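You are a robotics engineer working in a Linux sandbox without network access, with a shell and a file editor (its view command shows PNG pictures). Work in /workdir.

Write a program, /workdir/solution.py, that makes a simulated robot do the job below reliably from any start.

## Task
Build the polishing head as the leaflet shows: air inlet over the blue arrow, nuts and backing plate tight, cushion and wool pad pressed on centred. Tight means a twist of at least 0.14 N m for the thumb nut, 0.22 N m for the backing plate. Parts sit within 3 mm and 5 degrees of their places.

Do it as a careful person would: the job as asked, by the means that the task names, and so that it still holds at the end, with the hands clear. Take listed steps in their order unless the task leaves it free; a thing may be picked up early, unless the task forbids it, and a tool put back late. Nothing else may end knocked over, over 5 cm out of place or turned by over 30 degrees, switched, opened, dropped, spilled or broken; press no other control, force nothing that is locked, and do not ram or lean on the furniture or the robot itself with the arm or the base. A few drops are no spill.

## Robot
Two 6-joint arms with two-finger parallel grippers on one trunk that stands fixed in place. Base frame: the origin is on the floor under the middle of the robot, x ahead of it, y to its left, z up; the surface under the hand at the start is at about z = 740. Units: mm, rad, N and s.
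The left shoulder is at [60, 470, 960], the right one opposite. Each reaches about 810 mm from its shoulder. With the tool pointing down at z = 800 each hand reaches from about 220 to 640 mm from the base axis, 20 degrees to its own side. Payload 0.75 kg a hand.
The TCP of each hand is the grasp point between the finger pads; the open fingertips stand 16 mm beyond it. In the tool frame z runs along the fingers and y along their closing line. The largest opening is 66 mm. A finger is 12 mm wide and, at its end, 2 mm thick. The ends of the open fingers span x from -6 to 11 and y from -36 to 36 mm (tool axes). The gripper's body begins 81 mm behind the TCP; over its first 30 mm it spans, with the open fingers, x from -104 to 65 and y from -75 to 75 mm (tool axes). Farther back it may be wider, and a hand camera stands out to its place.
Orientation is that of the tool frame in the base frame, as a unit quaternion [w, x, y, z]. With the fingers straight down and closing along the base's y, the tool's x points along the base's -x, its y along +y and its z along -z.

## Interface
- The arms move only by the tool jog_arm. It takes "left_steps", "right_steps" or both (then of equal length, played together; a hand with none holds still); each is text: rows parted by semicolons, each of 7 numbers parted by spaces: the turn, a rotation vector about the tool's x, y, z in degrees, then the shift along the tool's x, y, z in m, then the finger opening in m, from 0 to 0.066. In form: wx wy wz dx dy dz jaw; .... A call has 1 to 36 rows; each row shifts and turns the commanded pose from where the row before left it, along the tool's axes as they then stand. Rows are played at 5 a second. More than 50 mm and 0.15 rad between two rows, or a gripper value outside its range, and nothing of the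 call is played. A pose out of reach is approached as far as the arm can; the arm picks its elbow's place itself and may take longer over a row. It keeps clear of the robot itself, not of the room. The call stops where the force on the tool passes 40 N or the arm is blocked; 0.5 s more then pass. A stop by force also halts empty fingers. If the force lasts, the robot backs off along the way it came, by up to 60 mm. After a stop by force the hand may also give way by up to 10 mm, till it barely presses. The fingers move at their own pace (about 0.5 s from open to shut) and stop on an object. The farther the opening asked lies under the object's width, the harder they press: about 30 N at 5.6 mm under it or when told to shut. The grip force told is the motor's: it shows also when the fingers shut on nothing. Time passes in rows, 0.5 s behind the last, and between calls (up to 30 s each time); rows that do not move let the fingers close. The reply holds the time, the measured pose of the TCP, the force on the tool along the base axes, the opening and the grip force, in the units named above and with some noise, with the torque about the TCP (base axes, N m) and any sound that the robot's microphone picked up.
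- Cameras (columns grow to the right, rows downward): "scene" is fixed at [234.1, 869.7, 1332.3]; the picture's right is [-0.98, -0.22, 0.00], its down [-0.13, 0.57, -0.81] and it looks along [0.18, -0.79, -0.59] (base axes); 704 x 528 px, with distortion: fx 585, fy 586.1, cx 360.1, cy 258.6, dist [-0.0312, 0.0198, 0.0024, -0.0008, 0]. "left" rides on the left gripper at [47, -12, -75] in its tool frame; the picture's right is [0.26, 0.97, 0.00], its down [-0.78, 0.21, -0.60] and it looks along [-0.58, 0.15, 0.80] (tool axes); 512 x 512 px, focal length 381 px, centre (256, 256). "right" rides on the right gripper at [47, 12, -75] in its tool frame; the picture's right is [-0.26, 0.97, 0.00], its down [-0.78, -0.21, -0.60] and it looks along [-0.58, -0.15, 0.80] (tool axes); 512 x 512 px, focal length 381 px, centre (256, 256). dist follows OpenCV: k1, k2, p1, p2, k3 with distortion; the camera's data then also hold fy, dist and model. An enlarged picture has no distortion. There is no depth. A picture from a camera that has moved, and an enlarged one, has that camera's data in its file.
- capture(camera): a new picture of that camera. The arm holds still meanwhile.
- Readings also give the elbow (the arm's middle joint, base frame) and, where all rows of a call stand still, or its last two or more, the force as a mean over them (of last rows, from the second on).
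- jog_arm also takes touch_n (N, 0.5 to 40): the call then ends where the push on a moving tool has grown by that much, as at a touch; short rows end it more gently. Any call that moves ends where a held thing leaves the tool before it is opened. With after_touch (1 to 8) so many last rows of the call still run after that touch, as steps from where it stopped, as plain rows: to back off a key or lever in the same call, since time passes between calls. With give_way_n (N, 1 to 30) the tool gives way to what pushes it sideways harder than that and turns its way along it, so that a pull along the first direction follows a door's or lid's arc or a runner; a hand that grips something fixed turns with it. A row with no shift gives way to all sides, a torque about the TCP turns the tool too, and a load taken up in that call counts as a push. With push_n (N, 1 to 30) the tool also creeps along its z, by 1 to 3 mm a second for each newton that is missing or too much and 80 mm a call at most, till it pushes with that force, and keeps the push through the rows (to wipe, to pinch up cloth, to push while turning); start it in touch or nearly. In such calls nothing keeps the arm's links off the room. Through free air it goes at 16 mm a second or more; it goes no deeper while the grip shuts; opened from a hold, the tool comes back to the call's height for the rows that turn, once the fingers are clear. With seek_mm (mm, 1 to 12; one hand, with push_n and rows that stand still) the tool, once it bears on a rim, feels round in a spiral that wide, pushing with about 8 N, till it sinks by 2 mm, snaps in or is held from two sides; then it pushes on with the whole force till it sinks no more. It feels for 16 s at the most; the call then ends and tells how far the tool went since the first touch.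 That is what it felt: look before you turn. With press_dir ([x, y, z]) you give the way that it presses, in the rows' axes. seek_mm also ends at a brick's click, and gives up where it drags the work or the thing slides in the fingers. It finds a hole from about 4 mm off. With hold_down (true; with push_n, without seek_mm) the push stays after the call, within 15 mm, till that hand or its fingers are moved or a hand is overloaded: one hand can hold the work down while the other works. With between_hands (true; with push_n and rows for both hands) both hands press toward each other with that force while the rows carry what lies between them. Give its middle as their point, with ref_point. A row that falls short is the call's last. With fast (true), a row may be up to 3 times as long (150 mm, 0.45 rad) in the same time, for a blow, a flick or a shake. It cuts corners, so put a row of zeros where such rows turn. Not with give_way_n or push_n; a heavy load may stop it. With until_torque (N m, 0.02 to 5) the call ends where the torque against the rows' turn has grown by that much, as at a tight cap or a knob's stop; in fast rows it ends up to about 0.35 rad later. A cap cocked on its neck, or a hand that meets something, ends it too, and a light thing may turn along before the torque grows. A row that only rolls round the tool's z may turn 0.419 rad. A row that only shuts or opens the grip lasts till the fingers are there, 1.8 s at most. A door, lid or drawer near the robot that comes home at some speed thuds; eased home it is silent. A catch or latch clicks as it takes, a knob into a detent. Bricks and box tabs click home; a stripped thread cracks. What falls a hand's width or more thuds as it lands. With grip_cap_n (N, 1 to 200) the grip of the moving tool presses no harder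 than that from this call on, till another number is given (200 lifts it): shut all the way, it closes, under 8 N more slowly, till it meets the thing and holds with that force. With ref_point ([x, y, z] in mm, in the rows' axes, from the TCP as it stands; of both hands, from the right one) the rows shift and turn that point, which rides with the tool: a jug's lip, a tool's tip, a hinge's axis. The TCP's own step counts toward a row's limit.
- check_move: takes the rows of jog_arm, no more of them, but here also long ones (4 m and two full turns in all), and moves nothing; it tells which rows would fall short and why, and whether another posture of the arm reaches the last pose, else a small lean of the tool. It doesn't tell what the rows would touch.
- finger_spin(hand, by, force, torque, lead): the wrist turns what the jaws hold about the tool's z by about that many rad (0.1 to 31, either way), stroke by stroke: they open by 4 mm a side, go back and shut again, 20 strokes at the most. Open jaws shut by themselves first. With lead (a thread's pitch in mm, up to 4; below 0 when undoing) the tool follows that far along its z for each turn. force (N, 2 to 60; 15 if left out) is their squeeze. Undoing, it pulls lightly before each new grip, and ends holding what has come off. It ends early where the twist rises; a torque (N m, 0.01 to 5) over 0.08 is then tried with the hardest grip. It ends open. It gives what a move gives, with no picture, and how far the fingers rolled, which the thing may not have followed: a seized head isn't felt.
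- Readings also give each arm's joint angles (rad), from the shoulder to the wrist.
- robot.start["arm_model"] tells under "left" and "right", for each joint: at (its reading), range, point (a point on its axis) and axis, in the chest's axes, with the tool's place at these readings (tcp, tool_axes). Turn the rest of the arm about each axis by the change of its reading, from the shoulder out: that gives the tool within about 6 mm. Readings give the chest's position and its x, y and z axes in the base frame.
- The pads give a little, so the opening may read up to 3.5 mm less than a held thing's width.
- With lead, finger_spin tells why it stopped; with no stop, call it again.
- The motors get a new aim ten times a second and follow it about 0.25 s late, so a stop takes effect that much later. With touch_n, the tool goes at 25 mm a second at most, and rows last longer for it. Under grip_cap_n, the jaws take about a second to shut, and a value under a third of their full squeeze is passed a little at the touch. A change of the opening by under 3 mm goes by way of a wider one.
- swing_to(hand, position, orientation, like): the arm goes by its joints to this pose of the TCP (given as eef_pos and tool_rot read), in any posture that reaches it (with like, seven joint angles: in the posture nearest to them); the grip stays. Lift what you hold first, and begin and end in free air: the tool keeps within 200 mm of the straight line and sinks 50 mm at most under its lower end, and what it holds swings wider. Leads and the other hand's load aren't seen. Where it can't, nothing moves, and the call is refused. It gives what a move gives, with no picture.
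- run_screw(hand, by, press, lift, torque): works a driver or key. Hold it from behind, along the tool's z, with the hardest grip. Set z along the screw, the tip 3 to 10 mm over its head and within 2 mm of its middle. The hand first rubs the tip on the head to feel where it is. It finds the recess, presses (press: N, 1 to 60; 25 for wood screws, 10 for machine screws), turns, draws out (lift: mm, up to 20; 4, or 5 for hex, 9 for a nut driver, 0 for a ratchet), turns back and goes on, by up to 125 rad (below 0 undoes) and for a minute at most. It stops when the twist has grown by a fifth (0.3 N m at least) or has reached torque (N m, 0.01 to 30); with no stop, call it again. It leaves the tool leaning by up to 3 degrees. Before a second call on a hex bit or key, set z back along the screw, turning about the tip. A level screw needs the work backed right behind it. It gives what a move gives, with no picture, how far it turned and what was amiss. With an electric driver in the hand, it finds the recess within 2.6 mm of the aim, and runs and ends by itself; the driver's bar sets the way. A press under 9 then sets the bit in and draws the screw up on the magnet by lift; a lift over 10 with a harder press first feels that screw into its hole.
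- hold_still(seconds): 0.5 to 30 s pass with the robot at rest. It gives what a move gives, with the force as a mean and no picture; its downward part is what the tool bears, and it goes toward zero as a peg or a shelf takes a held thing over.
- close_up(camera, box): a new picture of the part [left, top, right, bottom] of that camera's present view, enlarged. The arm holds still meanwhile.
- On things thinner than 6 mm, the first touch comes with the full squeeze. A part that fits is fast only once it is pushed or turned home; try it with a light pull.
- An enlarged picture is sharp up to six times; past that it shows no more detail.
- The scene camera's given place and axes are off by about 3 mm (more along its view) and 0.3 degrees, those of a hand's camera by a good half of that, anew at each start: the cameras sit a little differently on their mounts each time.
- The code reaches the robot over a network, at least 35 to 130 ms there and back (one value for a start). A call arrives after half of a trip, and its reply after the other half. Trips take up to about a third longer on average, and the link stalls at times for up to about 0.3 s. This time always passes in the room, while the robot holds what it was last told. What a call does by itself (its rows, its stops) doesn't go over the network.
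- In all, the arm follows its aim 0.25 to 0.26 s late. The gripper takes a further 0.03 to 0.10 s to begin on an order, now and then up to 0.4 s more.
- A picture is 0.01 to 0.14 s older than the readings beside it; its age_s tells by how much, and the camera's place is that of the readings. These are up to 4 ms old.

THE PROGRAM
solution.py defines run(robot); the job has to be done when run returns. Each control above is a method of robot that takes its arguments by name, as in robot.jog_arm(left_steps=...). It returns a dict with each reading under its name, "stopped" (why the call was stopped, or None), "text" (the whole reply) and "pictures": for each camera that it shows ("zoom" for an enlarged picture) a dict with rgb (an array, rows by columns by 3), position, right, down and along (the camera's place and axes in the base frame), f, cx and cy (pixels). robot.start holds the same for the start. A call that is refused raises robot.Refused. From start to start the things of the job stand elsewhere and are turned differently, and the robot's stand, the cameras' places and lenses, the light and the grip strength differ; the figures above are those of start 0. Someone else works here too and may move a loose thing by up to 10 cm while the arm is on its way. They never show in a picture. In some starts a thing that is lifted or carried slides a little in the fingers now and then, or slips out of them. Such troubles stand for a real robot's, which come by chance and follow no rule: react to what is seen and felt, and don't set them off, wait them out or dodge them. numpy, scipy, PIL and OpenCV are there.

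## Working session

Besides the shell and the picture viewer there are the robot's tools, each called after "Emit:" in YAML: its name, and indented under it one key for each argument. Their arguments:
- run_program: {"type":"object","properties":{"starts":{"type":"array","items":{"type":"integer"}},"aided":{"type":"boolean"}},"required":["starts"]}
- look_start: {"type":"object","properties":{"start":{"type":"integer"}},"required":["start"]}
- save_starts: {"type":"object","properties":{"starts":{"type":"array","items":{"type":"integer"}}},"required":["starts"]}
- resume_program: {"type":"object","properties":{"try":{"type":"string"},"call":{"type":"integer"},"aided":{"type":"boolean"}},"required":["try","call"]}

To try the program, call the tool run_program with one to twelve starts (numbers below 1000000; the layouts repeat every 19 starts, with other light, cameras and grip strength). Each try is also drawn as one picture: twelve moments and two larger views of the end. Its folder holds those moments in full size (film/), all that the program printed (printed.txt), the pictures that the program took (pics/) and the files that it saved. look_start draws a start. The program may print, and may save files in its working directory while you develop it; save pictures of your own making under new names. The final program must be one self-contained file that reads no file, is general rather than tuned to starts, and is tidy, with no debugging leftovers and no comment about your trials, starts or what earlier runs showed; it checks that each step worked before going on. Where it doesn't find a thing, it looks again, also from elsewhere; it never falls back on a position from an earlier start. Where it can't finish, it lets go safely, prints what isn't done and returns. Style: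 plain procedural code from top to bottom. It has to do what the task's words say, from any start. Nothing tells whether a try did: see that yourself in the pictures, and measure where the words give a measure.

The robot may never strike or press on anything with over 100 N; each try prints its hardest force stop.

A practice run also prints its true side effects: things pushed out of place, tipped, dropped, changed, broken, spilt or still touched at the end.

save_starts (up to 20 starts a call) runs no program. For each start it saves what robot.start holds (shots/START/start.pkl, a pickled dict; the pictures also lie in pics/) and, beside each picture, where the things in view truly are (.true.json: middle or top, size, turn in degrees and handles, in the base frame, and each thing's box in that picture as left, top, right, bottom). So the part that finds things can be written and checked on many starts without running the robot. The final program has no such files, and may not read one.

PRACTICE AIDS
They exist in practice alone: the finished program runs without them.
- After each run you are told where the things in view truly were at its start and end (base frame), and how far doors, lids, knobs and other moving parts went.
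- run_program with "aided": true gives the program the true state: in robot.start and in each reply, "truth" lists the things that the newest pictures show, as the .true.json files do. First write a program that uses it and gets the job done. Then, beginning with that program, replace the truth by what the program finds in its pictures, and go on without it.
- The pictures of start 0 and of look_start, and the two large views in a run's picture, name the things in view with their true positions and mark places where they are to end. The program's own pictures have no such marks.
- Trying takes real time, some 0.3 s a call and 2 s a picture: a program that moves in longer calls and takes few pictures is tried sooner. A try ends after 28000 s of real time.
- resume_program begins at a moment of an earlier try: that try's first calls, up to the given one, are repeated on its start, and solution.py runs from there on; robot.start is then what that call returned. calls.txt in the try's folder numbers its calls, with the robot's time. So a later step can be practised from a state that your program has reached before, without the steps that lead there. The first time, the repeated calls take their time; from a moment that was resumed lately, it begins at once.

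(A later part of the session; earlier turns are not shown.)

Emit:
run_program:
  starts: [0,1,2,3,4,5,6,7,8,9,10,14]
  aided: true

```text
start 0: the program ran to its end; ended at 985 s after 715 calls; force stops 1, the hardest at 47 N; side effects: none; picture: runs/058_start0/film.png
truly, at the start (base frame, mm): air motor middle [595.0, 296.0, 788.0], turned -120.0 degrees; clamp flange middle [343.0, 428.0, 749.0], turned -47.0 degrees; splash guard middle [317.0, 284.0, 748.0], turned 69.0 degrees; thumb nut middle [366.0, 161.0, 747.0], turned 175.0 degrees; thumb nut middle [440.0, 11.0, 747.0], turned 155.0 degrees; thumb nut middle [304.0, 158.0, 747.0], turned -136.0 degrees; backing plate middle [477.0, -209.0, 755.0], turned -76.0 degrees; foam cushion middle [590.0, -146.0, 746.0], turned -163.0 degrees; small wool pad middle [538.0, -5.0, 749.0], turned 167.0 degrees; mounting flange middle [490.0, 170.0, 786.0], turned -90.0 degrees
truly, at the end (base frame, mm): air motor middle [482.0, 170.0, 799.0], turned -90.0 degrees; clamp flange middle [437.0, -183.0, 754.0], turned -32.0 degrees; splash guard middle [590.0, 180.0, 748.0], turned 159.0 degrees; backing plate middle [484.0, -212.0, 755.0], turned -85.0 degrees; foam cushion middle [590.0, -146.0, 746.0], turned -163.0 degrees; small wool pad middle [538.0, -5.0, 749.0], turned 167.0 degrees; test amplifier middle [555.0, -885.0, 790.0], turned -90.0 degrees
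Setback: a pose was out of the left arm's reach
While backing off: a pose was out of the left arm's reach
While backing off: the left arm was stopped: stopped in row 5 (left hand): the force on the tool passed its limit at 47 N (the readings are from after the stop); the commanded pose is now the measured one
Setback: a pose was out of the right arm's reach
Setback: the clamp is not where it was
Setback: the clamp is not where it was
Setback: the clamp does not lie as it seemed to
Gave up, as the clamp does not lie as it seemed to. Not done: put on the clamp, put on the nut, run a nut down, tighten a nut, put on the guard, put on the plate, run the plate down, tighten the plate, press on the cushion, press on the pad.

start 1: the program ran to its end; ended at 1562 s after 1225 calls; force stops 0; side effects: none; picture: runs/058_start1/film.png
truly, at the start (base frame, mm): air motor middle [341.0, 15.0, 788.0], turned 120.0 degrees; clamp flange middle [329.0, 203.0, 749.0], turned -56.0 degrees; splash guard middle [586.0, 220.0, 748.0], turned -94.0 degrees; thumb nut middle [477.0, 124.0, 747.0], turned -136.0 degrees; thumb nut middle [558.0, 68.0, 747.0], turned 41.0 degrees; thumb nut middle [458.0, -391.0, 747.0], turned -45.0 degrees; backing plate middle [485.0, -306.0, 755.0], turned -155.0 degrees; foam cushion middle [263.0, -196.0, 746.0], turned -78.0 degrees; small wool pad middle [620.0, -163.0, 749.0], turned -95.0 degrees; mounting flange middle [490.0, -80.0, 786.0], turned -90.0 degrees
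truly, at the end (base frame, mm): air motor middle [482.0, -80.0, 799.0], turned -91.0 degrees; clamp flange middle [485.0, -71.0, 818.0], turned 29.0 degrees; splash guard middle [490.0, -79.0, 837.0], turned -163.0 degrees; thumb nut middle [530.0, -80.0, 828.0], turned 179.0 degrees; thumb nut middle [470.0, -45.0, 828.0], turned -1.0 degrees; thumb nut middle [470.0, -114.0, 828.0], turned -15.0 degrees; backing plate middle [490.0, -80.0, 852.0], turned -135.0 degrees; foam cushion middle [490.0, -80.0, 873.0], turned -140.0 degrees; small wool pad middle [620.0, -163.0, 749.0], turned -95.0 degrees
Setback: the clamp does not lie as it seemed to
Gave up, as dev stop. Not done: press on the pad.

start 2: the program crashed; ended at 314 s after 197 calls; force stops 0; side effects: ph clamp is still touched; picture: runs/058_start2/film.png
truly, at the start (base frame, mm): air motor middle [491.0, -222.0, 788.0], turned -45.0 degrees; clamp flange middle [638.0, 165.0, 749.0], turned -54.0 degrees; splash guard middle [454.0, 194.0, 748.0], turned -96.0 degrees; thumb nut middle [588.0, -179.0, 747.0], turned -146.0 degrees; thumb nut middle [487.0, 77.0, 747.0], turned -175.0 degrees; thumb nut middle [350.0, -42.0, 747.0], turned 170.0 degrees; backing plate middle [381.0, -124.0, 755.0], turned 25.0 degrees; foam cushion middle [281.0, -135.0, 746.0], turned -95.0 degrees; small wool pad middle [393.0, -380.0, 749.0], turned 90.0 degrees; mounting flange middle [490.0, -80.0, 786.0], turned -90.0 degrees; leaflet middle [776.0, -164.0, 873.0], turned -86.0 degrees
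truly, at the end (base frame, mm): air motor middle [491.0, -222.0, 788.0], turned -45.0 degrees; clamp flange middle [299.0, 136.0, 1342.0], turned 86.0 degrees; splash guard middle [454.0, 194.0, 748.0], turned -96.0 degrees; thumb nut middle [588.0, -179.0, 747.0], turned -146.0 degrees; thumb nut middle [487.0, 77.0, 747.0], turned -175.0 degrees; thumb nut middle [350.0, -42.0, 747.0], turned 170.0 degrees; backing plate middle [381.0, -124.0, 755.0], turned 25.0 degrees; foam cushion middle [626.0, -54.0, 746.0], turned 164.0 degrees; small wool pad middle [393.0, -380.0, 749.0], turned 90.0 degrees
in run
    persist(*steps[0][1:])
    ~~~~~~~^^^^^^^^^^^^^^^
  File "solution.py", line 1796, in persist
    return action(*arguments)
  File "solution.py", line 1940, in make_room
    if part['pose'] is not None: set_upright(part)
                                 ~~~~~~~~~~~^^^^^^
  File "solution.py", line 1623, in set_upright
    put_on_table(plan['hand'], part, pose(rot_z(plan['yaw']), plan['spot']))
    ~~~~~~~~~~~~^^^^^^^^^^^^^^^^^^^^^^^^^^^^^^^^^^^^^^^^^^^^^^^^^^^^^^^^^^^^
  File "solution.py", line 1557, in put_on_table
    let_go(hand, part)
    ~~~~~~^^^^^^^^^^^^
  File "solution.py", line 1946, in let_go
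    _let_go(hand,part,0 if part['kind']==('clamp',179) else back)
    ~~~~~~~^^^^^^^^^^^^^^^^^^^^^^^^^^^^^^^^^^^^^^^^^^^^^^^^^^^^^^
  File "solution.py", line 1525, in let_go
    rise(hand, over_tips(part['kind']) + 14 + max(0, -miss(hand)[2]))
    ~~~~^^^^^^^^^^^^^^^^^^^^^^^^^^^^^^^^^^^^^^^^^^^^^^^^^^^^^^^^^^^^^
  File "solution.py", line 1381, in rise
    move(hand, raised(arms[hand]['goal'], height), jaw, step=9)
    ~~~~^^^^^^^^^^^^^^^^^^^^^^^^^^^^^^^^^^^^^^^^^^^^^^^^^^^^^^^
  File "solution.py", line 686, in move
    follow(hand, poses[1:-1] + between(poses[-2], goal, step / 3), jaw)
    ~~~~~~^^^^^^^^^^^^^^^^^^^^^^^^^^^^^^^^^^^^^^^^^^^^^^^^^^^^^^^^^^^^^
  File "solution.py", line 669, in follow
    q = joints_for(hand, within_reach(hand, T, 597), arm['want'])
  File "solution.py", line 523, in joints_for
    q = inverse(hand, shift(*-error[15:]) @ goal @ inv(twist(error[6:12])), q)
  File "solution.py", line 499, in inverse
    miss = np.r_[goal[:3, 3] - T[:3, 3], 200 * rotvec(goal[:3, :3] @ T[:3, :3].T)]
                                               ~~~~~~^^^^^^^^^^^^^^^^^^^^^^^^^^^^
  File "solution.py", line 21, in rotvec
    return Rotation.from_matrix(R[:3, :3]).as_rotvec()
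           ~~~~~~~~~~~~~~~~~~~~^^^^^^^^^^^
  File "scipy/spatial/transform/_rotation.pyx", line 1159, in scipy.spatial.transform._rotation.Rotation.from_matrix
    u, s, vh = gufunc(a, signature=signature)
               ~~~~~~^^^^^^^^^^^^^^^^^^^^^^^^
    raise LinAlgError("SVD did not converge")
numpy.linalg.LinAlgError: SVD did not converge

start 3: the program ran to its end; ended at 636 s after 472 calls; force stops 1, the hardest at 40 N; side effects: none; picture: runs/058_start3/film.png
truly, at the start (base frame, mm): air motor middle [626.0, 87.0, 788.0], turned 156.0 degrees; clamp flange middle [377.0, 371.0, 749.0], turned 93.0 degrees; splash guard middle [741.0, 380.0, 748.0], turned 34.0 degrees; thumb nut middle [456.0, -220.0, 747.0], turned 58.0 degrees; thumb nut middle [391.0, 292.0, 747.0], turned -108.0 degrees; thumb nut middle [298.0, -46.0, 747.0], turned -2.0 degrees; backing plate middle [608.0, 282.0, 755.0], turned 94.0 degrees; foam cushion middle [522.0, -67.0, 746.0], turned -112.0 degrees; small wool pad middle [538.0, -182.0, 749.0], turned 85.0 degrees; mounting flange middle [490.0, 120.0, 786.0], turned -90.0 degrees
truly, at the end (base frame, mm): air motor middle [482.0, 120.0, 799.0], turned -90.0 degrees; clamp flange middle [485.0, 111.0, 818.0], turned 149.0 degrees; splash guard middle [741.0, 380.0, 748.0], turned 34.0 degrees; thumb nut middle [456.0, -220.0, 747.0], turned 58.0 degrees; thumb nut middle [391.0, 291.0, 747.0], turned -109.0 degrees; thumb nut middle [298.0, -46.0, 747.0], turned -2.0 degrees; backing plate middle [608.0, 282.0, 755.0], turned 94.0 degrees; foam cushion middle [522.0, -67.0, 746.0], turned -112.0 degrees; small wool pad middle [538.0, -182.0, 749.0], turned 85.0 degrees
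Setback: the left arm was stopped: stopped in row 19 (left hand): the force on the tool passed its limit at 40 N (the readings are from after the stop); the commanded pose is now the measured one
Setback: a pose was out of the left arm's reach
While backing off: a pose was out of the left arm's reach
While backing off: a pose was out of the left arm's reach
While backing off: a pose was out of the left arm's reach
Gave up, as dev stop. Not done: put on the nut, run a nut down, tighten a nut, put on the guard, put on the plate, run the plate down, tighten the plate, press on the cushion, press on the pad.

start 4: the program ran to its end; ended at 1327 s after 1020 calls; force stops 3, the hardest at 57 N; side effects: none; picture: runs/058_start4/film.png
truly, at the start (base frame, mm): air motor middle [346.0, 194.0, 788.0], turned 13.0 degrees; clamp flange middle [421.0, 434.0, 749.0], turned -58.0 degrees; splash guard middle [611.0, 218.0, 748.0], turned -133.0 degrees; thumb nut middle [381.0, 115.0, 747.0], turned -173.0 degrees; thumb nut middle [567.0, 81.0, 747.0], turned -134.0 degrees; thumb nut middle [431.0, -15.0, 747.0], turned -107.0 degrees; backing plate middle [545.0, 339.0, 755.0], turned -9.0 degrees; foam cushion middle [573.0, 3.0, 746.0], turned 57.0 degrees; small wool pad middle [472.0, -115.0, 749.0], turned 2.0 degrees; mounting flange middle [490.0, 170.0, 786.0], turned -90.0 degrees
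truly, at the end (base frame, mm): air motor middle [482.0, 169.0, 799.0], turned -90.0 degrees; clamp flange middle [486.0, 160.0, 818.0], turned 150.0 degrees; splash guard middle [611.0, 218.0, 748.0], turned -133.0 degrees; thumb nut middle [471.0, 135.0, 828.0], turned -164.0 degrees; thumb nut middle [470.0, 204.0, 828.0], turned -64.0 degrees; thumb nut middle [530.0, 170.0, 828.0], turned -86.0 degrees; backing plate middle [545.0, 339.0, 755.0], turned -9.0 degrees; foam cushion middle [573.0, 3.0, 746.0], turned 57.0 degrees; small wool pad middle [472.0, -115.0, 749.0], turned 2.0 degrees
Setback: a pose was out of the left arm's reach
Setback: the right arm was stopped: stopped in row 30 (right hand): the force on the tool passed its limit at 40 N (the readings are from after the stop); the commanded pose is now the measured one
While backing off: the right arm was stopped: stopped in row 7 (right hand): the force on the tool passed its limit at 57 N (the readings are from after the stop); the commanded pose is now the measured one
While backing off: the right arm was stopped: stopped in row 7 (right hand): the force on the tool passed its limit at 57 N (the readings are from after the stop); the commanded pose is now the measured one
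Gave up, as dev stop. Not done: run a nut down, tighten a nut, put on the guard, put on the plate, run the plate down, tighten the plate, press on the cushion, press on the pad.

start 5: the program ran to its end; ended at 1115 s after 853 calls; force stops 0; side effects: none; picture: runs/058_start5/film.png
truly, at the start (base frame, mm): air motor middle [300.0, 241.0, 788.0], turned 54.0 degrees; clamp flange middle [313.0, 72.0, 749.0], turned -138.0 degrees; splash guard middle [457.0, 356.0, 748.0], turned -54.0 degrees; thumb nut middle [522.0, -140.0, 747.0], turned 135.0 degrees; thumb nut middle [568.0, -79.0, 747.0], turned 174.0 degrees; thumb nut middle [528.0, -93.0, 747.0], turned 30.0 degrees; backing plate middle [590.0, -204.0, 755.0], turned 122.0 degrees; foam cushion middle [480.0, -454.0, 746.0], turned -87.0 degrees; small wool pad middle [380.0, -105.0, 749.0], turned 113.0 degrees; mounting flange middle [490.0, 20.0, 786.0], turned -90.0 degrees; leaflet middle [772.0, 93.0, 873.0], turned -80.0 degrees
truly, at the end (base frame, mm): air motor middle [481.0, 20.0, 799.0], turned -89.0 degrees; clamp flange middle [406.0, 335.0, 750.0], turned -75.0 degrees; splash guard middle [460.0, 358.0, 748.0], turned -52.0 degrees; thumb nut middle [522.0, -140.0, 747.0], turned 135.0 degrees; thumb nut middle [568.0, -79.0, 747.0], turned 174.0 degrees; thumb nut middle [528.0, -93.0, 747.0], turned 30.0 degrees; backing plate middle [606.0, 11.0, 755.0], turned -148.0 degrees; foam cushion middle [480.0, -454.0, 746.0], turned -87.0 degrees; small wool pad middle [380.0, -105.0, 749.0], turned 113.0 degrees
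Setback: the clamp is not where it was
Setback: the clamp is not where it was
Setback: the clamp is not where it was
Setback: the clamp is not where it was
Setback: the clamp is not where it was
Gave up, as the clamp is not where it was. Not done: put on the clamp, put on the nut, run a nut down, tighten a nut, put on the guard, put on the plate, run the plate down, tighten the plate, press on the cushion, press on the pad.

start 6: the program ran to its end; ended at 989 s after 750 calls; force stops 0; side effects: none; picture: runs/058_start6/film.png
truly, at the start (base frame, mm): air motor middle [602.0, 255.0, 788.0], turned -121.0 degrees; clamp flange middle [454.0, 395.0, 749.0], turned -85.0 degrees; splash guard middle [338.0, 227.0, 748.0], turned 103.0 degrees; thumb nut middle [455.0, -68.0, 747.0], turned 22.0 degrees; thumb nut middle [344.0, 52.0, 747.0], turned -140.0 degrees; thumb nut middle [379.0, -137.0, 747.0], turned 65.0 degrees; backing plate middle [540.0, -252.0, 755.0], turned 19.0 degrees; foam cushion middle [613.0, 9.0, 746.0], turned -7.0 degrees; small wool pad middle [518.0, -167.0, 749.0], turned -76.0 degrees; mounting flange middle [490.0, 120.0, 786.0], turned -90.0 degrees
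truly, at the end (base frame, mm): air motor middle [482.0, 120.0, 799.0], turned -90.0 degrees; clamp flange middle [500.0, 120.0, 818.0], turned -90.0 degrees; splash guard middle [490.0, 120.0, 837.0], turned -63.0 degrees; thumb nut middle [470.0, 155.0, 828.0], turned 73.0 degrees; thumb nut middle [530.0, 120.0, 828.0], turned -116.0 degrees; thumb nut middle [470.0, 86.0, 828.0], turned 114.0 degrees; backing plate middle [540.0, -252.0, 755.0], turned 19.0 degrees; foam cushion middle [613.0, 9.0, 746.0], turned -7.0 degrees; small wool pad middle [518.0, -167.0, 749.0], turned -76.0 degrees
Setback: the guard is not where it was
Gave up, as dev stop. Not done: put on the plate, run the plate down, tighten the plate, press on the cushion, press on the pad.

start 7: the program ran to its end; ended at 1720 s after 1351 calls; force stops 0; side effects: ph clamp was dropped, not set down; picture: runs/058_start7/film.png
truly, at the start (base frame, mm): air motor middle [440.0, 247.0, 788.0], turned 129.0 degrees; clamp flange middle [457.0, 417.0, 749.0], turned 75.0 degrees; splash guard middle [578.0, 407.0, 748.0], turned 177.0 degrees; thumb nut middle [310.0, 237.0, 747.0], turned 85.0 degrees; thumb nut middle [522.0, -54.0, 747.0], turned -7.0 degrees; thumb nut middle [588.0, -19.0, 747.0], turned 50.0 degrees; backing plate middle [401.0, -34.0, 755.0], turned -35.0 degrees; foam cushion middle [618.0, 55.0, 746.0], turned 177.0 degrees; small wool pad middle [567.0, -179.0, 749.0], turned 89.0 degrees; mounting flange middle [490.0, 120.0, 786.0], turned -90.0 degrees
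truly, at the end (base frame, mm): air motor middle [482.0, 119.0, 799.0], turned -89.0 degrees; clamp flange middle [658.0, 208.0, 749.0], turned -21.0 degrees; splash guard middle [599.0, 414.0, 748.0], turned 152.0 degrees; thumb nut middle [578.0, 55.0, 747.0], turned 24.0 degrees; thumb nut middle [522.0, -54.0, 747.0], turned -7.0 degrees; thumb nut middle [588.0, -19.0, 747.0], turned 50.0 degrees; backing plate middle [401.0, -34.0, 755.0], turned -35.0 degrees; foam cushion middle [317.0, 4.0, 746.0], turned 87.0 degrees; small wool pad middle [567.0, -179.0, 749.0], turned 89.0 degrees; mounting flange middle [490.0, 120.0, 786.0], turned -90.0 degrees
Setback: no way was found to carry the clamp
Setback: no way was found to carry the clamp

start 8: the program ran to its end; ended at 1583 s after 1249 calls; force stops 0; side effects: none; picture: runs/058_start8/film.png
truly, at the start (base frame, mm): air motor middle [590.0, -59.0, 788.0], turned 145.0 degrees; clamp flange middle [663.0, 388.0, 749.0], turned -121.0 degrees; splash guard middle [345.0, 72.0, 748.0], turned 84.0 degrees; thumb nut middle [484.0, -111.0, 747.0], turned -125.0 degrees; thumb nut middle [493.0, -180.0, 747.0], turned 84.0 degrees; thumb nut middle [628.0, -203.0, 747.0], turned -68.0 degrees; backing plate middle [534.0, 209.0, 755.0], turned 155.0 degrees; foam cushion middle [405.0, -37.0, 746.0], turned -15.0 degrees; small wool pad middle [303.0, -102.0, 749.0], turned 108.0 degrees; mounting flange middle [490.0, 70.0, 786.0], turned -90.0 degrees
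truly, at the end (base frame, mm): air motor middle [482.0, 70.0, 799.0], turned -90.0 degrees; clamp flange middle [500.0, 70.0, 818.0], turned -91.0 degrees; splash guard middle [491.0, 70.0, 837.0], turned 134.0 degrees; thumb nut middle [530.0, 70.0, 828.0], turned -72.0 degrees; thumb nut middle [471.0, 105.0, 828.0], turned 136.0 degrees; thumb nut middle [471.0, 35.0, 828.0], turned -50.0 degrees; backing plate middle [490.0, 70.0, 852.0], turned 145.0 degrees; foam cushion middle [490.0, 70.0, 873.0], turned 27.0 degrees; small wool pad middle [490.0, 70.0, 888.0], turned 152.0 degrees
Setback: the pad is not where it was
The polishing head is built.

start 9: the program ran to its end; ended at 1714 s after 1351 calls; force stops 0; side effects: ph clamp is still touched; picture: runs/058_start9/film.png
truly, at the start (base frame, mm): air motor middle [415.0, 348.0, 788.0], turned 6.0 degrees; clamp flange middle [609.0, 176.0, 749.0], turned -176.0 degrees; splash guard middle [525.0, 309.0, 748.0], turned -98.0 degrees; thumb nut middle [608.0, 76.0, 747.0], turned 101.0 degrees; thumb nut middle [397.0, -28.0, 747.0], turned -63.0 degrees; thumb nut middle [507.0, 241.0, 747.0], turned -43.0 degrees; backing plate middle [475.0, -18.0, 755.0], turned -83.0 degrees; foam cushion middle [615.0, -127.0, 746.0], turned -58.0 degrees; small wool pad middle [505.0, -224.0, 749.0], turned -53.0 degrees; mounting flange middle [490.0, 120.0, 786.0], turned -90.0 degrees
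truly, at the end (base frame, mm): air motor middle [482.0, 119.0, 799.0], turned -90.0 degrees; clamp flange middle [357.0, -210.0, 754.0], turned 21.0 degrees; splash guard middle [525.0, 309.0, 748.0], turned -98.0 degrees; thumb nut middle [582.0, 48.0, 747.0], turned 141.0 degrees; thumb nut middle [397.0, -28.0, 747.0], turned -63.0 degrees; thumb nut middle [507.0, 241.0, 747.0], turned -43.0 degrees; backing plate middle [475.0, -18.0, 755.0], turned -83.0 degrees; foam cushion middle [615.0, -127.0, 746.0], turned -58.0 degrees; small wool pad middle [505.0, -224.0, 749.0], turned -53.0 degrees; mounting flange middle [490.0, 120.0, 786.0], turned -90.0 degrees
Setback: a pose was out of the left arm's reach
Setback: the clamp does not lie as it seemed to
Setback: the clamp lies badly in the fingers
Setback: a pose was out of the right arm's reach
While backing off: a pose was out of the right arm's reach

start 10: the program ran to its end; ended at 1744 s after 1351 calls; force stops 0; side effects: none; picture: runs/058_start10/film.png
truly, at the start (base frame, mm): air motor middle [342.0, 68.0, 788.0], turned -136.0 degrees; clamp flange middle [544.0, 322.0, 749.0], turned 176.0 degrees; splash guard middle [430.0, 280.0, 748.0], turned 116.0 degrees; thumb nut middle [512.0, -84.0, 747.0], turned 8.0 degrees; thumb nut middle [562.0, 205.0, 747.0], turned -48.0 degrees; thumb nut middle [380.0, -189.0, 747.0], turned -68.0 degrees; backing plate middle [514.0, 4.0, 755.0], turned 75.0 degrees; foam cushion middle [506.0, -230.0, 746.0], turned -116.0 degrees; small wool pad middle [440.0, -102.0, 749.0], turned -165.0 degrees; mounting flange middle [490.0, 120.0, 786.0], turned -90.0 degrees; leaflet middle [780.0, 204.0, 873.0], turned -82.0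 degrees
truly, at the end (base frame, mm): air motor middle [482.0, 119.0, 799.0], turned -90.0 degrees; clamp flange middle [347.0, -18.0, 749.0], turned 146.0 degrees; splash guard middle [430.0, 280.0, 748.0], turned 116.0 degrees; thumb nut middle [512.0, -84.0, 747.0], turned 8.0 degrees; thumb nut middle [562.0, 205.0, 747.0], turned -48.0 degrees; thumb nut middle [380.0, -189.0, 747.0], turned -68.0 degrees; backing plate middle [514.0, 4.0, 755.0], turned 75.0 degrees; foam cushion middle [506.0, -230.0, 746.0], turned -116.0 degrees; small wool pad middle [605.0, 75.0, 749.0], turned -105.0 degrees; mounting flange middle [490.0, 120.0, 786.0], turned -90.0 degrees
Setback: the clamp does not lie as it seemed to
Setback: no way was found to carry the clamp

start 14: the program ran to its end; ended at 1828 s after 1351 calls; force stops 1, the hardest at 40 N; side effects: ph clamp is still touched; picture: runs/058_start14/film.png
truly, at the start (base frame, mm): air motor middle [355.0, 127.0, 788.0], turned 169.0 degrees; clamp flange middle [427.0, 315.0, 749.0], turned -34.0 degrees; splash guard middle [593.0, 197.0, 748.0], turned 115.0 degrees; thumb nut middle [380.0, -31.0, 747.0], turned -80.0 degrees; thumb nut middle [570.0, -93.0, 747.0], turned 14.0 degrees; thumb nut middle [573.0, -39.0, 747.0], turned 148.0 degrees; backing plate middle [551.0, -184.0, 755.0], turned 60.0 degrees; foam cushion middle [448.0, -328.0, 746.0], turned 177.0 degrees; small wool pad middle [612.0, -284.0, 749.0], turned 167.0 degrees; mounting flange middle [490.0, 70.0, 786.0], turned -90.0 degrees
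truly, at the end (base frame, mm): air motor middle [482.0, 70.0, 799.0], turned -90.0 degrees; clamp flange middle [371.0, 239.0, 839.0], turned 143.0 degrees; splash guard middle [592.0, 193.0, 748.0], turned 117.0 degrees; thumb nut middle [606.0, 49.0, 747.0], turned -109.0 degrees; thumb nut middle [570.0, -93.0, 747.0], turned 14.0 degrees; thumb nut middle [573.0, -39.0, 747.0], turned 148.0 degrees; backing plate middle [551.0, -184.0, 755.0], turned 60.0 degrees; foam cushion middle [448.0, -328.0, 746.0], turned 177.0 degrees; small wool pad middle [612.0, -284.0, 749.0], turned 167.0 degrees; mounting flange middle [490.0, 70.0, 786.0], turned -90.0 degrees
Setback: the left arm was stopped: stopped in row 29 (left hand): the force on the tool passed its limit at 40 N (the readings are from after the stop); the commanded pose is now the measured one
Setback: no way was found to carry the clamp
Setback: the clamp is not where it was
```

```bash
cd /workdir/runs; for s in 0 1 2 3 4 5 6 7 8 9 10 14; do echo "== $s"; grep -E "SHADOW|FLIPPED|RIGHT|TIGHT|TROUBLE|STOPPED|LIE|Error" 058_start$s/log.txt | cut -c1-210 | sed -e "s/np.float64//g; s/np.int64//g; s/array//g" | head -22; done
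```

```text
== 0
220 SHADOW guard [593.94 185.53 740.52]
272 RIGHT ('clamp', 179) {'hand': 'left', 'spot': None, 'yaw': (283.14566527213907), 'cost': (10.35686281554394)}
326 FLIPPED [([335.0, 446.0, 749.0], {'yaw': 80.0, 'tilt': 180, 'foot_top_z': [740.0, 759.0]})]
406 RIGHT ('clamp', 180) {'hand': 'left', 'spot': None, 'yaw': (79.81699342314205), 'cost': (7.07075995011821)}
417 LIE ('clamp', 180) ('clamp', 180) [([335.0, 446.0, 749.0], 180)]
462 RIGHTED [([335.0, 488.0, 749.0], {'yaw': 77.0, 'tilt': 180, 'foot_top_z': [740.0, 759.0]})]
496 RIGHT ('clamp', 180) {'hand': 'left', 'spot': None, 'yaw': (77.67334232082119), 'cost': (7.9334936152772935)}
507 LIE ('clamp', 180) ('clamp', 180) [([335.0, 488.0, 749.0], 180)]
550 RIGHTED [([321.0, 436.0, 802.0], {'yaw': 26.0, 'tilt': 106, 'foot_top_z': [747.0, 856.0]})]
584 RIGHT ('clamp', 180) {'hand': 'left', 'spot': None, 'yaw': (275.3574850406754), 'cost': (6.665486690677514)}
594 LIE ('clamp', 180) ('clamp', 180) [([349.0, 527.0, 749.0], 180)]
625 TROUBLE a pose was out of the left arm's reach
632 STOPPED jog_arm stopped in row 5 (left hand): the force on the tool passed its limit at 47  | 20.7 [360.98 533.47 871.85]
669 RIGHT ('clamp', 180) {'hand': 'left', 'tilt': (24), 'azimuth': (2.3707638355803162), 'spot': ([ 380.  , -120.  ,  740.52]), 'yaw': (322.3707638355803), 'cost': (13
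678 LIE ('clamp', 180) ('clamp', 180) [([631.0, 442.0, 749.0], 180)]
721 RIGHT ('clamp', 180) {'hand': 'right', 'spot': None, 'yaw': (-37.62923616441971), 'cost': (7.445592016264986)}
779 TROUBLE a pose was out of the right arm's reach
783 RIGHT ('clamp', 180) {'hand': 'right', 'spot': None, 'yaw': (-37.06156338091543), 'cost': (7.7660901638750355)}
792 TROUBLE the clamp is not where it was
872 RIGHT ('clamp', 180) {'hand': 'right', 'tilt': (0), 'azimuth': (328.8560949579826), 'spot': ([ 380.  , -240.  ,  740.52]), 'yaw': (128.8560949579826), 'cost': (8.1
880 LIE ('clamp', 180) ('clamp', 180) [([437.0, -183.0, 754.0], 160)]
881 TROUBLE the clamp is not where it was
== 1
189 SHADOW cushion [623.28 -69.25 741.2 ]
238 RIGHT ('clamp', 179) {'hand': 'left', 'tilt': (0), 'azimuth': (274.7978728764575), 'spot': ([440. , 240. , 741.2]), 'yaw': (54.79787287645754), 'cost': (7.72823605
282 RIGHT ('clamp', 179) {'hand': 'left', 'spot': None, 'yaw': (54.79787287645755), 'cost': (4.505325080483869)}
335 FLIPPED [([410.0, 206.0, 749.0], {'yaw': -38.0, 'tilt': 180, 'foot_top_z': [740.0, 759.0]})]
433 RIGHT ('clamp', 180) {'hand': 'left', 'tilt': (0), 'azimuth': (322.2332106240391), 'spot': ([380. , 180. , 741.2]), 'yaw': (412.2332106240391), 'cost': (7.80929795
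445 LIE ('clamp', 180) ('clamp', 180) [([410.0, 206.0, 749.0], 180)]
473 RIGHT ('clamp', 180) {'hand': 'left', 'spot': None, 'yaw': (52.2332106240391), 'cost': (4.75470336754099)}
524 RIGHTED [([404.0, 228.0, 749.0], {'yaw': -88.0, 'tilt': 180, 'foot_top_z': [740.0, 759.0]})]
554 RIGHT ('clamp', 180) {'hand': 'left', 'tilt': (0), 'azimuth': (272.2610333525503), 'spot': ([380. , 180. , 741.2]), 'yaw': (52.26103335255034), 'cost': (8.04549217
565 LIE ('clamp', 180) ('clamp', 180) [([404.0, 228.0, 749.0], 180)]
592 RIGHT ('clamp', 180) {'hand': 'left', 'spot': None, 'yaw': (52.26103335255035), 'cost': (4.754513701938697)}
640 RIGHTED [([334.0, 144.0, 798.0], {'yaw': -56.0, 'tilt': 106, 'foot_top_z': [737.0, 859.0]})]
801 RIGHT ('clamp', 180) {'hand': 'left', 'tilt': (20), 'azimuth': (13.57255587436835), 'spot': ([380. , 240. , 741.2]), 'yaw': (53.57255587436835), 'cost': (8.9287201
813 LIE ('clamp', 180) ('clamp', 180) [([616.0, 211.0, 753.0], 180)]
845 RIGHT ('clamp', 180) {'hand': 'left', 'spot': None, 'yaw': (53.57255587436835), 'cost': (4.720392436980317)}
897 RIGHTED [([349.0, 192.0, 804.0], {'yaw': 33.0, 'tilt': 108, 'foot_top_z': [754.0, 855.0]})]
926 RIGHT ('clamp', 180) {'hand': 'left', 'tilt': (24), 'azimuth': (10.120713795842137), 'spot': ([380. , 240. , 741.2]), 'yaw': (60.120713795842136), 'cost': (9.35275
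934 LIE ('clamp', 180) clamp [([627.0, 187.0, 749.0], 0)]
934 TROUBLE the clamp does not lie as it seemed to
975 LIE clamp clamp [([627.0, 187.0, 749.0], 0)]
1463 TIGHT? cushion [622.8  -73.54 741.2 ] 57.94 7.95 1.6
== 2
193 SHADOW cushion [633.29 -51.56 740.64]
242 RIGHT ('clamp', 179) {'hand': 'left', 'tilt': (45), 'azimuth': (276.44336942184293), 'spot': ([320.  , 240.  , 740.64]), 'yaw': (226.4433694218429), 'cost': (546.2
    raise LinAlgError("SVD did not converge")
numpy.linalg.LinAlgError: SVD did not converge
== 3
202 NO SHADOW SPOT plate
202 RIGHT ('clamp', 179) {'hand': 'left', 'spot': None, 'yaw': (62.96065647480531), 'cost': (4.810394545277147)}
262 FLIPPED [([379.0, 353.0, 750.0], {'yaw': -121.0, 'tilt': 179, 'foot_top_z': [739.0, 760.0]})]
368 RIGHT ('clamp', 180) {'hand': 'left', 'spot': None, 'yaw': (238.5572129625462), 'cost': (4.895392314481667)}
378 LIE ('clamp', 180) ('clamp', 180) [([379.0, 353.0, 750.0], 179)]
405 STOPPED jog_arm stopped in row 19 (left hand): the force on the tool passed its limit at 40 | 19.9 [437.19 357.8  850.96]
405 TROUBLE the left arm was stopped: stopped in row 19 (left hand): the force on the tool passed its limit at 40 N (the readings are from after the stop); the commanded pose is now the measured one
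469 RIGHT ('clamp', 180) {'hand': 'left', 'spot': None, 'yaw': (237.9118740678321), 'cost': (9.924491762263834)}
479 LIE ('clamp', 180) ('clamp', 180) [([380.0, 353.0, 750.0], 179)]
508 TROUBLE a pose was out of the left arm's reach
563 LIE clamp clamp [([498.0, 249.0, 749.0], 0)]
== 4
190 SHADOW nut [596.87 127.04 741.06]
242 RIGHT ('clamp', 179) {'hand': 'left', 'spot': None, 'yaw': (271.1556750707895), 'cost': (4.579454278761856)}
292 FLIPPED [([415.0, 471.0, 749.0], {'yaw': 62.0, 'tilt': 180, 'foot_top_z': [740.0, 759.0]})]
397 RIGHT ('clamp', 180) {'hand': 'left', 'tilt': (0), 'azimuth': (61.10052984687913), 'spot': ([320.  , 240.  , 741.06]), 'yaw': (231.1005298468791), 'cost': (11.9747
410 LIE ('clamp', 180) ('clamp', 180) [([415.0, 471.0, 749.0], 180)]
452 RIGHT ('clamp', 180) {'hand': 'left', 'spot': None, 'yaw': (-128.8994701531209), 'cost': (8.03995864397443)}
499 RIGHTED [([271.0, 191.0, 749.0], {'yaw': -144.0, 'tilt': 180, 'foot_top_z': [740.0, 759.0]})]
548 RIGHT ('clamp', 180) {'hand': 'left', 'spot': None, 'yaw': (215.52867456674736), 'cost': (9.669354836690847)}
567 LIE ('clamp', 180) ('clamp', 180) [([271.0, 191.0, 749.0], 180)]
572 TROUBLE a pose was out of the left arm's reach
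577 RIGHT ('clamp', 180) {'hand': 'right', 'tilt': (36), 'azimuth': (95.45322571423966), 'spot': ([ 380.  , -240.  ,  741.06]), 'yaw': (125.45322571423966), 'cost': (1
632 RIGHT ('clamp', 180) {'hand': 'right', 'spot': None, 'yaw': (125.45322571423966), 'cost': (4.698564478070967)}
682 RIGHTED [([347.0, -174.0, 749.0], {'yaw': -132.0, 'tilt': 180, 'foot_top_z': [740.0, 759.0]})]
706 RIGHT ('clamp', 180) {'hand': 'right', 'tilt': (0), 'azimuth': (347.9835588356816), 'spot': ([ 380.  , -240.  ,  741.06]), 'yaw': (127.9835588356816), 'cost': (7.9
715 LIE ('clamp', 180) ('clamp', 180) [([347.0, -174.0, 749.0], 180)]
745 RIGHT ('clamp', 180) {'hand': 'right', 'spot': None, 'yaw': (127.9835588356816), 'cost': (4.650333818545408)}
798 RIGHTED [([336.0, -189.0, 749.0], {'yaw': -121.0, 'tilt': 180, 'foot_top_z': [740.0, 759.0]})]
823 RIGHT ('clamp', 180) {'hand': 'right', 'tilt': (0), 'azimuth': (119.00368641426132), 'spot': ([ 380.  , -240.  ,  741.06]), 'yaw': (299.0036864142613), 'cost': (8.
831 LIE ('clamp', 180) ('clamp', 180) [([336.0, -189.0, 749.0], 180)]
879 RIGHT ('clamp', 180) {'hand': 'right', 'spot': None, 'yaw': (-60.99631358573867), 'cost': (4.781542579535199)}
926 RIGHTED [([433.0, -278.0, 749.0], {'yaw': 49.0, 'tilt': 180, 'foot_top_z': [740.0, 759.0]})]
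950 RIGHT ('clamp', 180) {'hand': 'right', 'spot': None, 'yaw': (288.80759508271746), 'cost': (4.881487541484757)}
== 5
183 SHADOW plate [606.15   7.08 741.63]
232 RIGHT ('clamp', 179) {'hand': 'left', 'tilt': (0), 'azimuth': (311.54857014165174), 'spot': ([440.  , 180.  , 741.63]), 'yaw': (401.54857014165174), 'cost': (7.639
278 RIGHT ('clamp', 179) {'hand': 'left', 'spot': None, 'yaw': (41.54857014165172), 'cost': (4.4928939877707865)}
332 FLIPPED [([428.0, 155.0, 749.0], {'yaw': 62.0, 'tilt': 180, 'foot_top_z': [740.0, 759.0]})]
450 RIGHT ('clamp', 180) {'hand': 'left', 'tilt': (0), 'azimuth': (301.16125121532707), 'spot': ([380.  , 240.  , 741.63]), 'yaw': (61.1612512153271), 'cost': (7.83851
464 LIE ('clamp', 180) ('clamp', 180) [([428.0, 155.0, 749.0], 180)]
490 RIGHT ('clamp', 180) {'hand': 'left', 'spot': None, 'yaw': (61.1612512153271), 'cost': (4.768125771927433)}
538 RIGHTED [([362.0, 197.0, 798.0], {'yaw': 14.0, 'tilt': 104, 'foot_top_z': [743.0, 854.0]})]
587 RIGHT ('clamp', 180) {'hand': 'left', 'tilt': (8), 'azimuth': (329.1768606803289), 'spot': ([380.  , 240.  , 741.63]), 'yaw': (419.1768606803289), 'cost': (8.00561
600 LIE ('clamp', 180) ('clamp', 180) [([592.0, 219.0, 749.0], 180)]
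632 RIGHT ('clamp', 180) {'hand': 'left', 'spot': None, 'yaw': (59.17686068032893), 'cost': (4.705221663777955)}
683 RIGHTED [([390.0, 280.0, 749.0], {'yaw': -69.0, 'tilt': 180, 'foot_top_z': [740.0, 759.0]})]
732 RIGHT ('clamp', 180) {'hand': 'left', 'spot': None, 'yaw': (50.26673659765382), 'cost': (6.446485815553306)}
744 LIE ('clamp', 180) ('clamp', 180) [([390.0, 280.0, 749.0], 180)]
785 RIGHTED [([406.0, 335.0, 750.0], {'yaw': -75.0, 'tilt': 174, 'foot_top_z': [735.0, 765.0]})]
835 RIGHT ('clamp', 180) {'hand': 'left', 'tilt': (4), 'azimuth': (43.906405688244334), 'spot': ([380.  , 240.  , 741.63]), 'yaw': (53.906405688244334), 'cost': (8.758
846 LIE ('clamp', 180) ('clamp', 180) [([406.0, 335.0, 750.0], 174)]
847 TROUBLE the clamp is not where it was
899 RIGHT ('clamp', 180) {'hand': 'left', 'tilt': (4), 'azimuth': (44.7378355948197), 'spot': ([380.  , 240.  , 741.63]), 'yaw': (54.7378355948197), 'cost': (11.240456
910 LIE ('clamp', 180) ('clamp', 180) [([406.0, 335.0, 750.0], 174)]
911 TROUBLE the clamp is not where it was
964 RIGHT ('clamp', 180) {'hand': 'left', 'tilt': (4), 'azimuth': (44.72862510992742), 'spot': ([380.  , 240.  , 741.63]), 'yaw': (54.72862510992742), 'cost': (13.7496
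== 6
221 SHADOW guard [588.8  131.31 740.74]
229 TROUBLE the guard is not where it was
267 SHADOW guard [588.8  131.31 740.74]
319 RIGHT ('clamp', 179) {'hand': 'left', 'spot': None, 'yaw': (245.19592170646658), 'cost': (6.694722545489217)}
372 FLIPPED [([450.0, 411.0, 749.0], {'yaw': 36.0, 'tilt': 180, 'foot_top_z': [740.0, 759.0]})]
455 RIGHT ('clamp', 180) {'hand': 'left', 'spot': None, 'yaw': (275.96382294734684), 'cost': (7.370484528185178)}
464 LIE ('clamp', 180) ('clamp', 180) [([450.0, 411.0, 749.0], 180)]
514 RIGHTED [([420.0, 373.0, 869.0], {'yaw': -28.0, 'tilt': 93, 'foot_top_z': [818.0, 921.0]})]
626 LIE clamp clamp [([448.0, 608.0, 749.0], 0)]
881 TIGHT? guard [589.06 132.73 740.74] 27.69 3.6 0.57
== 7
260 SHADOW nut [581.84  49.5  741.02]
313 RIGHT ('clamp', 179) {'hand': 'left', 'tilt': (0), 'azimuth': (44.94636749536685), 'spot': ([320.  , 240.  , 741.02]), 'yaw': (244.94636749536684), 'cost': (12.891
359 RIGHT ('clamp', 179) {'hand': 'left', 'spot': None, 'yaw': (-115.05363250463314), 'cost': (9.210813351722667)}
407 FLIPPED [([331.0, 271.0, 749.0], {'yaw': 35.0, 'tilt': 180, 'foot_top_z': [740.0, 759.0]})]
499 RIGHT ('clamp', 180) {'hand': 'left', 'tilt': (0), 'azimuth': (273.601451398763), 'spot': ([380.  , 240.  , 741.02]), 'yaw': (53.601451398763004), 'cost': (8.00409
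510 LIE ('clamp', 180) ('clamp', 180) [([331.0, 271.0, 749.0], 180)]
541 RIGHT ('clamp', 180) {'hand': 'left', 'spot': None, 'yaw': (53.60145139876301), 'cost': (4.716875072549251)}
592 RIGHTED [([401.0, 288.0, 749.0], {'yaw': 50.0, 'tilt': 180, 'foot_top_z': [740.0, 759.0]})]
620 RIGHT ('clamp', 180) {'hand': 'left', 'spot': None, 'yaw': (49.50619519315833), 'cost': (6.834294068390754)}
628 LIE ('clamp', 180) ('clamp', 180) [([401.0, 288.0, 749.0], 180)]
670 RIGHTED [([367.0, 249.0, 803.0], {'yaw': 21.0, 'tilt': 108, 'foot_top_z': [752.0, 854.0]})]
699 RIGHT ('clamp', 180) {'hand': 'left', 'tilt': (16), 'azimuth': (32.252014213003925), 'spot': ([380.  , 240.  , 741.02]), 'yaw': (52.252014213003925), 'cost': (9.05
707 LIE ('clamp', 180) ('clamp', 180) [([618.0, 260.0, 749.0], 180)]
734 RIGHT ('clamp', 180) {'hand': 'left', 'spot': None, 'yaw': (52.25201421300393), 'cost': (4.803388557246248)}
780 RIGHTED [([392.0, 267.0, 749.0], {'yaw': -59.0, 'tilt': 180, 'foot_top_z': [740.0, 759.0]})]
808 RIGHT ('clamp', 180) {'hand': 'left', 'spot': None, 'yaw': (60.95787306131645), 'cost': (4.9511705234925)}
817 LIE ('clamp', 180) ('clamp', 180) [([392.0, 267.0, 749.0], 180)]
858 RIGHTED [([368.0, 231.0, 797.0], {'yaw': -41.0, 'tilt': 105, 'foot_top_z': [736.0, 858.0]})]
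886 RIGHT ('clamp', 180) {'hand': 'left', 'tilt': (0), 'azimuth': (323.0959236915657), 'spot': ([380.  , 240.  , 741.02]), 'yaw': (413.0959236915657), 'cost': (7.85481
894 LIE ('clamp', 180) ('clamp', 180) [([523.0, 332.0, 749.0], 180)]
924 RIGHT ('clamp', 180) {'hand': 'left', 'spot': None, 'yaw': (53.0959236915657), 'cost': (4.744814370238033)}
976 RIGHTED [([419.0, 279.0, 749.0], {'yaw': 164.0, 'tilt': 180, 'foot_top_z': [740.0, 759.0]})]
== 8
192 SHADOW pad [604.23  65.9  741.32]
244 RIGHT ('clamp', 179) {'hand': 'left', 'tilt': (12), 'azimuth': (329.77169834917373), 'spot': ([440.  , 240.  , 741.32]), 'yaw': (409.77169834917373), 'cost': (7.81
281 RIGHT ('clamp', 179) {'hand': 'left', 'spot': None, 'yaw': (49.771698349173754), 'cost': (4.4367822421534635)}
338 FLIPPED [([418.0, 194.0, 749.0], {'yaw': 77.0, 'tilt': 180, 'foot_top_z': [740.0, 759.0]})]
512 RIGHT ('clamp', 180) {'hand': 'left', 'tilt': (0), 'azimuth': (317.431284459242), 'spot': ([380.  , 240.  , 741.32]), 'yaw': (417.431284459242), 'cost': (7.7201870
519 LIE ('clamp', 180) ('clamp', 180) [([418.0, 194.0, 749.0], 180)]
546 RIGHT ('clamp', 180) {'hand': 'left', 'spot': None, 'yaw': (57.431284459242036), 'cost': (4.6583739736201775)}
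595 RIGHTED [([407.0, 252.0, 749.0], {'yaw': 50.0, 'tilt': 180, 'foot_top_z': [740.0, 759.0]})]
627 RIGHT ('clamp', 180) {'hand': 'left', 'spot': None, 'yaw': (50.34994811400987), 'cost': (5.858501048824091)}
636 LIE ('clamp', 180) ('clamp', 180) [([407.0, 252.0, 749.0], 180)]
680 RIGHTED [([370.0, 214.0, 801.0], {'yaw': 5.0, 'tilt': 108, 'foot_top_z': [746.0, 856.0]})]
712 RIGHT ('clamp', 180) {'hand': 'left', 'tilt': (0), 'azimuth': (257.4945350298559), 'spot': ([380.  , 240.  , 741.32]), 'yaw': (57.49453502985589), 'cost': (8.15261
723 LIE ('clamp', 180) ('clamp', 180) [([409.0, 254.0, 749.0], 180)]
751 RIGHT ('clamp', 180) {'hand': 'left', 'spot': None, 'yaw': (57.49453502985588), 'cost': (4.659393676078689)}
801 RIGHTED [([357.0, 194.0, 799.0], {'yaw': 16.0, 'tilt': 107, 'foot_top_z': [742.0, 856.0]})]
834 RIGHT ('clamp', 180) {'hand': 'left', 'tilt': (0), 'azimuth': (267.3918600386324), 'spot': ([380.  , 240.  , 741.32]), 'yaw': (57.391860038632366), 'cost': (7.9764
844 LIE ('clamp', 180) ('clamp', 180) [([380.0, 220.0, 749.0], 180)]
873 RIGHT ('clamp', 180) {'hand': 'left', 'spot': None, 'yaw': (57.39186003863236), 'cost': (4.657768449155466)}
925 RIGHTED [([356.0, 188.0, 800.0], {'yaw': 17.0, 'tilt': 111, 'foot_top_z': [743.0, 856.0]})]
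964 LIE clamp clamp [([483.0, 256.0, 749.0], 0)]
1454 TIGHT? pad [603.    65.08 741.32] 65.93 41.55 1.91
1511 TROUBLE the pad is not where it was
== 9
188 SHADOW nut [580.27  47.47 742.2 ]
234 RIGHT ('clamp', 179) {'hand': 'left', 'tilt': (32), 'azimuth': (33.70406537466754), 'spot': ([320. , 180. , 742.2]), 'yaw': (243.70406537466755), 'cost': (17.76626
286 RIGHT ('clamp', 179) {'hand': 'left', 'spot': None, 'yaw': (-116.29593462533246), 'cost': (11.033805770936972)}
330 FLIPPED [([330.0, 207.0, 749.0], {'yaw': -101.0, 'tilt': 180, 'foot_top_z': [740.0, 759.0]})]
404 RIGHT ('clamp', 180) {'hand': 'left', 'tilt': (0), 'azimuth': (18.38507886190275), 'spot': ([320. , 240. , 742.2]), 'yaw': (228.38507886190274), 'cost': (11.642278
412 LIE ('clamp', 180) ('clamp', 180) [([330.0, 207.0, 749.0], 180)]
450 RIGHT ('clamp', 180) {'hand': 'left', 'spot': None, 'yaw': (-131.61492113809723), 'cost': (7.649607003622103)}
497 RIGHTED [([278.0, 195.0, 749.0], {'yaw': 130.0, 'tilt': 180, 'foot_top_z': [740.0, 759.0]})]
520 RIGHT ('clamp', 180) {'hand': 'left', 'tilt': (0), 'azimuth': (10.106962629794506), 'spot': ([320. , 240. , 742.2]), 'yaw': (230.1069626297945), 'cost': (11.690500
530 LIE ('clamp', 180) ('clamp', 180) [([278.0, 195.0, 749.0], 180)]
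569 RIGHT ('clamp', 180) {'hand': 'left', 'spot': None, 'yaw': (-129.89303737020552), 'cost': (7.707355126847425)}
618 RIGHTED [([288.0, 189.0, 749.0], {'yaw': 34.0, 'tilt': 180, 'foot_top_z': [740.0, 759.0]})]
641 RIGHT ('clamp', 180) {'hand': 'left', 'tilt': (0), 'azimuth': (33.86987731540753), 'spot': ([320. , 240. , 742.2]), 'yaw': (223.86987731540754), 'cost': (12.036400
653 LIE ('clamp', 180) ('clamp', 180) [([288.0, 189.0, 749.0], 180)]
697 RIGHT ('clamp', 180) {'hand': 'left', 'spot': None, 'yaw': (-136.13012268459246), 'cost': (7.696874710133507)}
743 RIGHTED [([349.0, 284.0, 800.0], {'yaw': -174.0, 'tilt': 106, 'foot_top_z': [747.0, 852.0]})]
770 RIGHT ('clamp', 180) {'hand': 'left', 'tilt': (0), 'azimuth': (56.21759283693923), 'spot': ([320. , 240. , 742.2]), 'yaw': (226.21759283693922), 'cost': (12.162495
783 LIE ('clamp', 180) ('clamp', 180) [([317.0, 241.0, 749.0], 180)]
825 RIGHT ('clamp', 180) {'hand': 'left', 'spot': None, 'yaw': (-133.7824071630608), 'cost': (7.640319687148083)}
871 RIGHTED [([356.0, 273.0, 811.0], {'yaw': -34.0, 'tilt': 108, 'foot_top_z': [761.0, 862.0]})]
1026 RIGHT ('clamp', 180) {'hand': 'left', 'tilt': (32), 'azimuth': (227.74241201997265), 'spot': ([ 320. , -120. ,  742.2]), 'yaw': (147.74241201997265), 'cost': (13.
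1033 TROUBLE a pose was out of the left arm's reach
== 10
190 SHADOW pad [598.96  76.54 740.77]
241 RIGHT ('clamp', 179) {'hand': 'left', 'tilt': (20), 'azimuth': (26.137438805387866), 'spot': ([380.  , -60.  , 740.77]), 'yaw': (316.1374388053879), 'cost': (8.912
285 RIGHT ('clamp', 179) {'hand': 'right', 'spot': None, 'yaw': (-43.86256119461214), 'cost': (5.3180152061416655)}
343 FLIPPED [([354.0, -52.0, 749.0], {'yaw': -13.0, 'tilt': 180, 'foot_top_z': [740.0, 759.0]})]
435 RIGHT ('clamp', 180) {'hand': 'right', 'tilt': (0), 'azimuth': (347.62654414766587), 'spot': ([320.  , -60.  , 740.77]), 'yaw': (147.62654414766587), 'cost': (11.9
448 LIE ('clamp', 180) ('clamp', 180) [([354.0, -52.0, 749.0], 180)]
485 RIGHT ('clamp', 180) {'hand': 'right', 'spot': None, 'yaw': (147.62654414766587), 'cost': (8.48810412553382)}
540 RIGHTED [([300.0, -48.0, 749.0], {'yaw': 43.0, 'tilt': 180, 'foot_top_z': [740.0, 759.0]})]
565 RIGHT ('clamp', 180) {'hand': 'right', 'tilt': (0), 'azimuth': (43.08657342921756), 'spot': ([380.  , -60.  , 740.77]), 'yaw': (133.08657342921757), 'cost': (11.58
573 LIE ('clamp', 180) ('clamp', 180) [([300.0, -48.0, 749.0], 180)]
617 RIGHT ('clamp', 180) {'hand': 'right', 'spot': None, 'yaw': (133.08657342921757), 'cost': (8.015255292918825)}
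669 RIGHTED [([354.0, -15.0, 749.0], {'yaw': 102.0, 'tilt': 180, 'foot_top_z': [740.0, 759.0]})]
694 RIGHT ('clamp', 180) {'hand': 'right', 'tilt': (0), 'azimuth': (342.23822037053793), 'spot': ([380.  , -60.  , 740.77]), 'yaw': (132.23822037053793), 'cost': (11.8
705 LIE ('clamp', 180) clamp []
705 TROUBLE the clamp does not lie as it seemed to
732 RIGHT ('clamp', 180) {'hand': 'right', 'tilt': (8), 'azimuth': (102.54790562571334), 'spot': ([380.  , -60.  , 740.77]), 'yaw': (132.54790562571333), 'cost': (11.8
740 LIE ('clamp', 180) ('clamp', 180) [([318.0, 62.0, 749.0], 180)]
774 RIGHT ('clamp', 180) {'hand': 'right', 'spot': None, 'yaw': (132.54790562571333), 'cost': (8.109165420641332)}
825 RIGHTED [([397.0, -48.0, 749.0], {'yaw': 52.0, 'tilt': 180, 'foot_top_z': [740.0, 759.0]})]
850 RIGHT ('clamp', 180) {'hand': 'right', 'tilt': (0), 'azimuth': (52.3030260583937), 'spot': ([380.  , -60.  , 740.77]), 'yaw': (132.3030260583937), 'cost': (11.7052
858 LIE ('clamp', 180) ('clamp', 180) [([397.0, -48.0, 749.0], 180)]
894 RIGHT ('clamp', 180) {'hand': 'right', 'spot': None, 'yaw': (132.3030260583937), 'cost': (8.172560972314205)}
== 14
191 SHADOW nut [605.65  47.01 741.47]
238 RIGHT ('clamp', 179) {'hand': 'left', 'spot': None, 'yaw': (55.760157378719185), 'cost': (4.5992752102531025)}
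292 FLIPPED [([392.0, 279.0, 749.0], {'yaw': -25.0, 'tilt': 180, 'foot_top_z': [740.0, 759.0]})]
403 RIGHT ('clamp', 180) {'hand': 'left', 'spot': None, 'yaw': (214.99462986476578), 'cost': (6.102884289792975)}
423 LIE ('clamp', 180) ('clamp', 180) [([392.0, 279.0, 749.0], 180)]
450 STOPPED jog_arm stopped in row 29 (left hand): the force on the tool passed its limit at 40 | 19.9 [476.32 278.7  883.08]
450 TROUBLE the left arm was stopped: stopped in row 29 (left hand): the force on the tool passed its limit at 40 N (the readings are from after the stop); the commanded pose is now the measured one
533 RIGHT ('clamp', 180) {'hand': 'left', 'tilt': (0), 'azimuth': (334.6991028376242), 'spot': ([380.  , 240.  , 741.47]), 'yaw': (414.6991028376242), 'cost': (7.74755
547 LIE ('clamp', 180) ('clamp', 180) [([389.0, 275.0, 749.0], 180)]
578 RIGHT ('clamp', 180) {'hand': 'left', 'spot': None, 'yaw': (54.69910283762417), 'cost': (4.673776342799023)}
630 RIGHTED [([335.0, 194.0, 813.0], {'yaw': -55.0, 'tilt': 107, 'foot_top_z': [752.0, 874.0]})]
678 RIGHT ('clamp', 180) {'hand': 'left', 'spot': None, 'yaw': (59.72768819908789), 'cost': (4.717041790835182)}
692 LIE ('clamp', 180) ('clamp', 180) [([389.0, 228.0, 749.0], 180)]
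737 RIGHTED [([358.0, 184.0, 811.0], {'yaw': -42.0, 'tilt': 106, 'foot_top_z': [750.0, 872.0]})]
785 RIGHT ('clamp', 180) {'hand': 'left', 'tilt': (0), 'azimuth': (241.4672015540837), 'spot': ([380.  , 240.  , 741.47]), 'yaw': (61.46720155408367), 'cost': (8.41668
803 LIE ('clamp', 180) ('clamp', 180) [([451.0, 211.0, 749.0], 180)]
836 RIGHT ('clamp', 180) {'hand': 'left', 'spot': None, 'yaw': (61.46720155408367), 'cost': (4.7776203671945545)}
888 RIGHTED [([337.0, 191.0, 813.0], {'yaw': -39.0, 'tilt': 107, 'foot_top_z': [752.0, 873.0]})]
936 RIGHT ('clamp', 180) {'hand': 'left', 'spot': None, 'yaw': (50.19861402629715), 'cost': (5.5345895429400835)}
950 LIE ('clamp', 180) ('clamp', 180) [([393.0, 240.0, 749.0], 180)]
993 RIGHTED [([430.0, 281.0, 749.0], {'yaw': -68.0, 'tilt': 180, 'foot_top_z': [740.0, 759.0]})]
1029 RIGHT ('clamp', 180) {'hand': 'left', 'spot': None, 'yaw': (51.78469925611064), 'cost': (7.516808720228776)}
```

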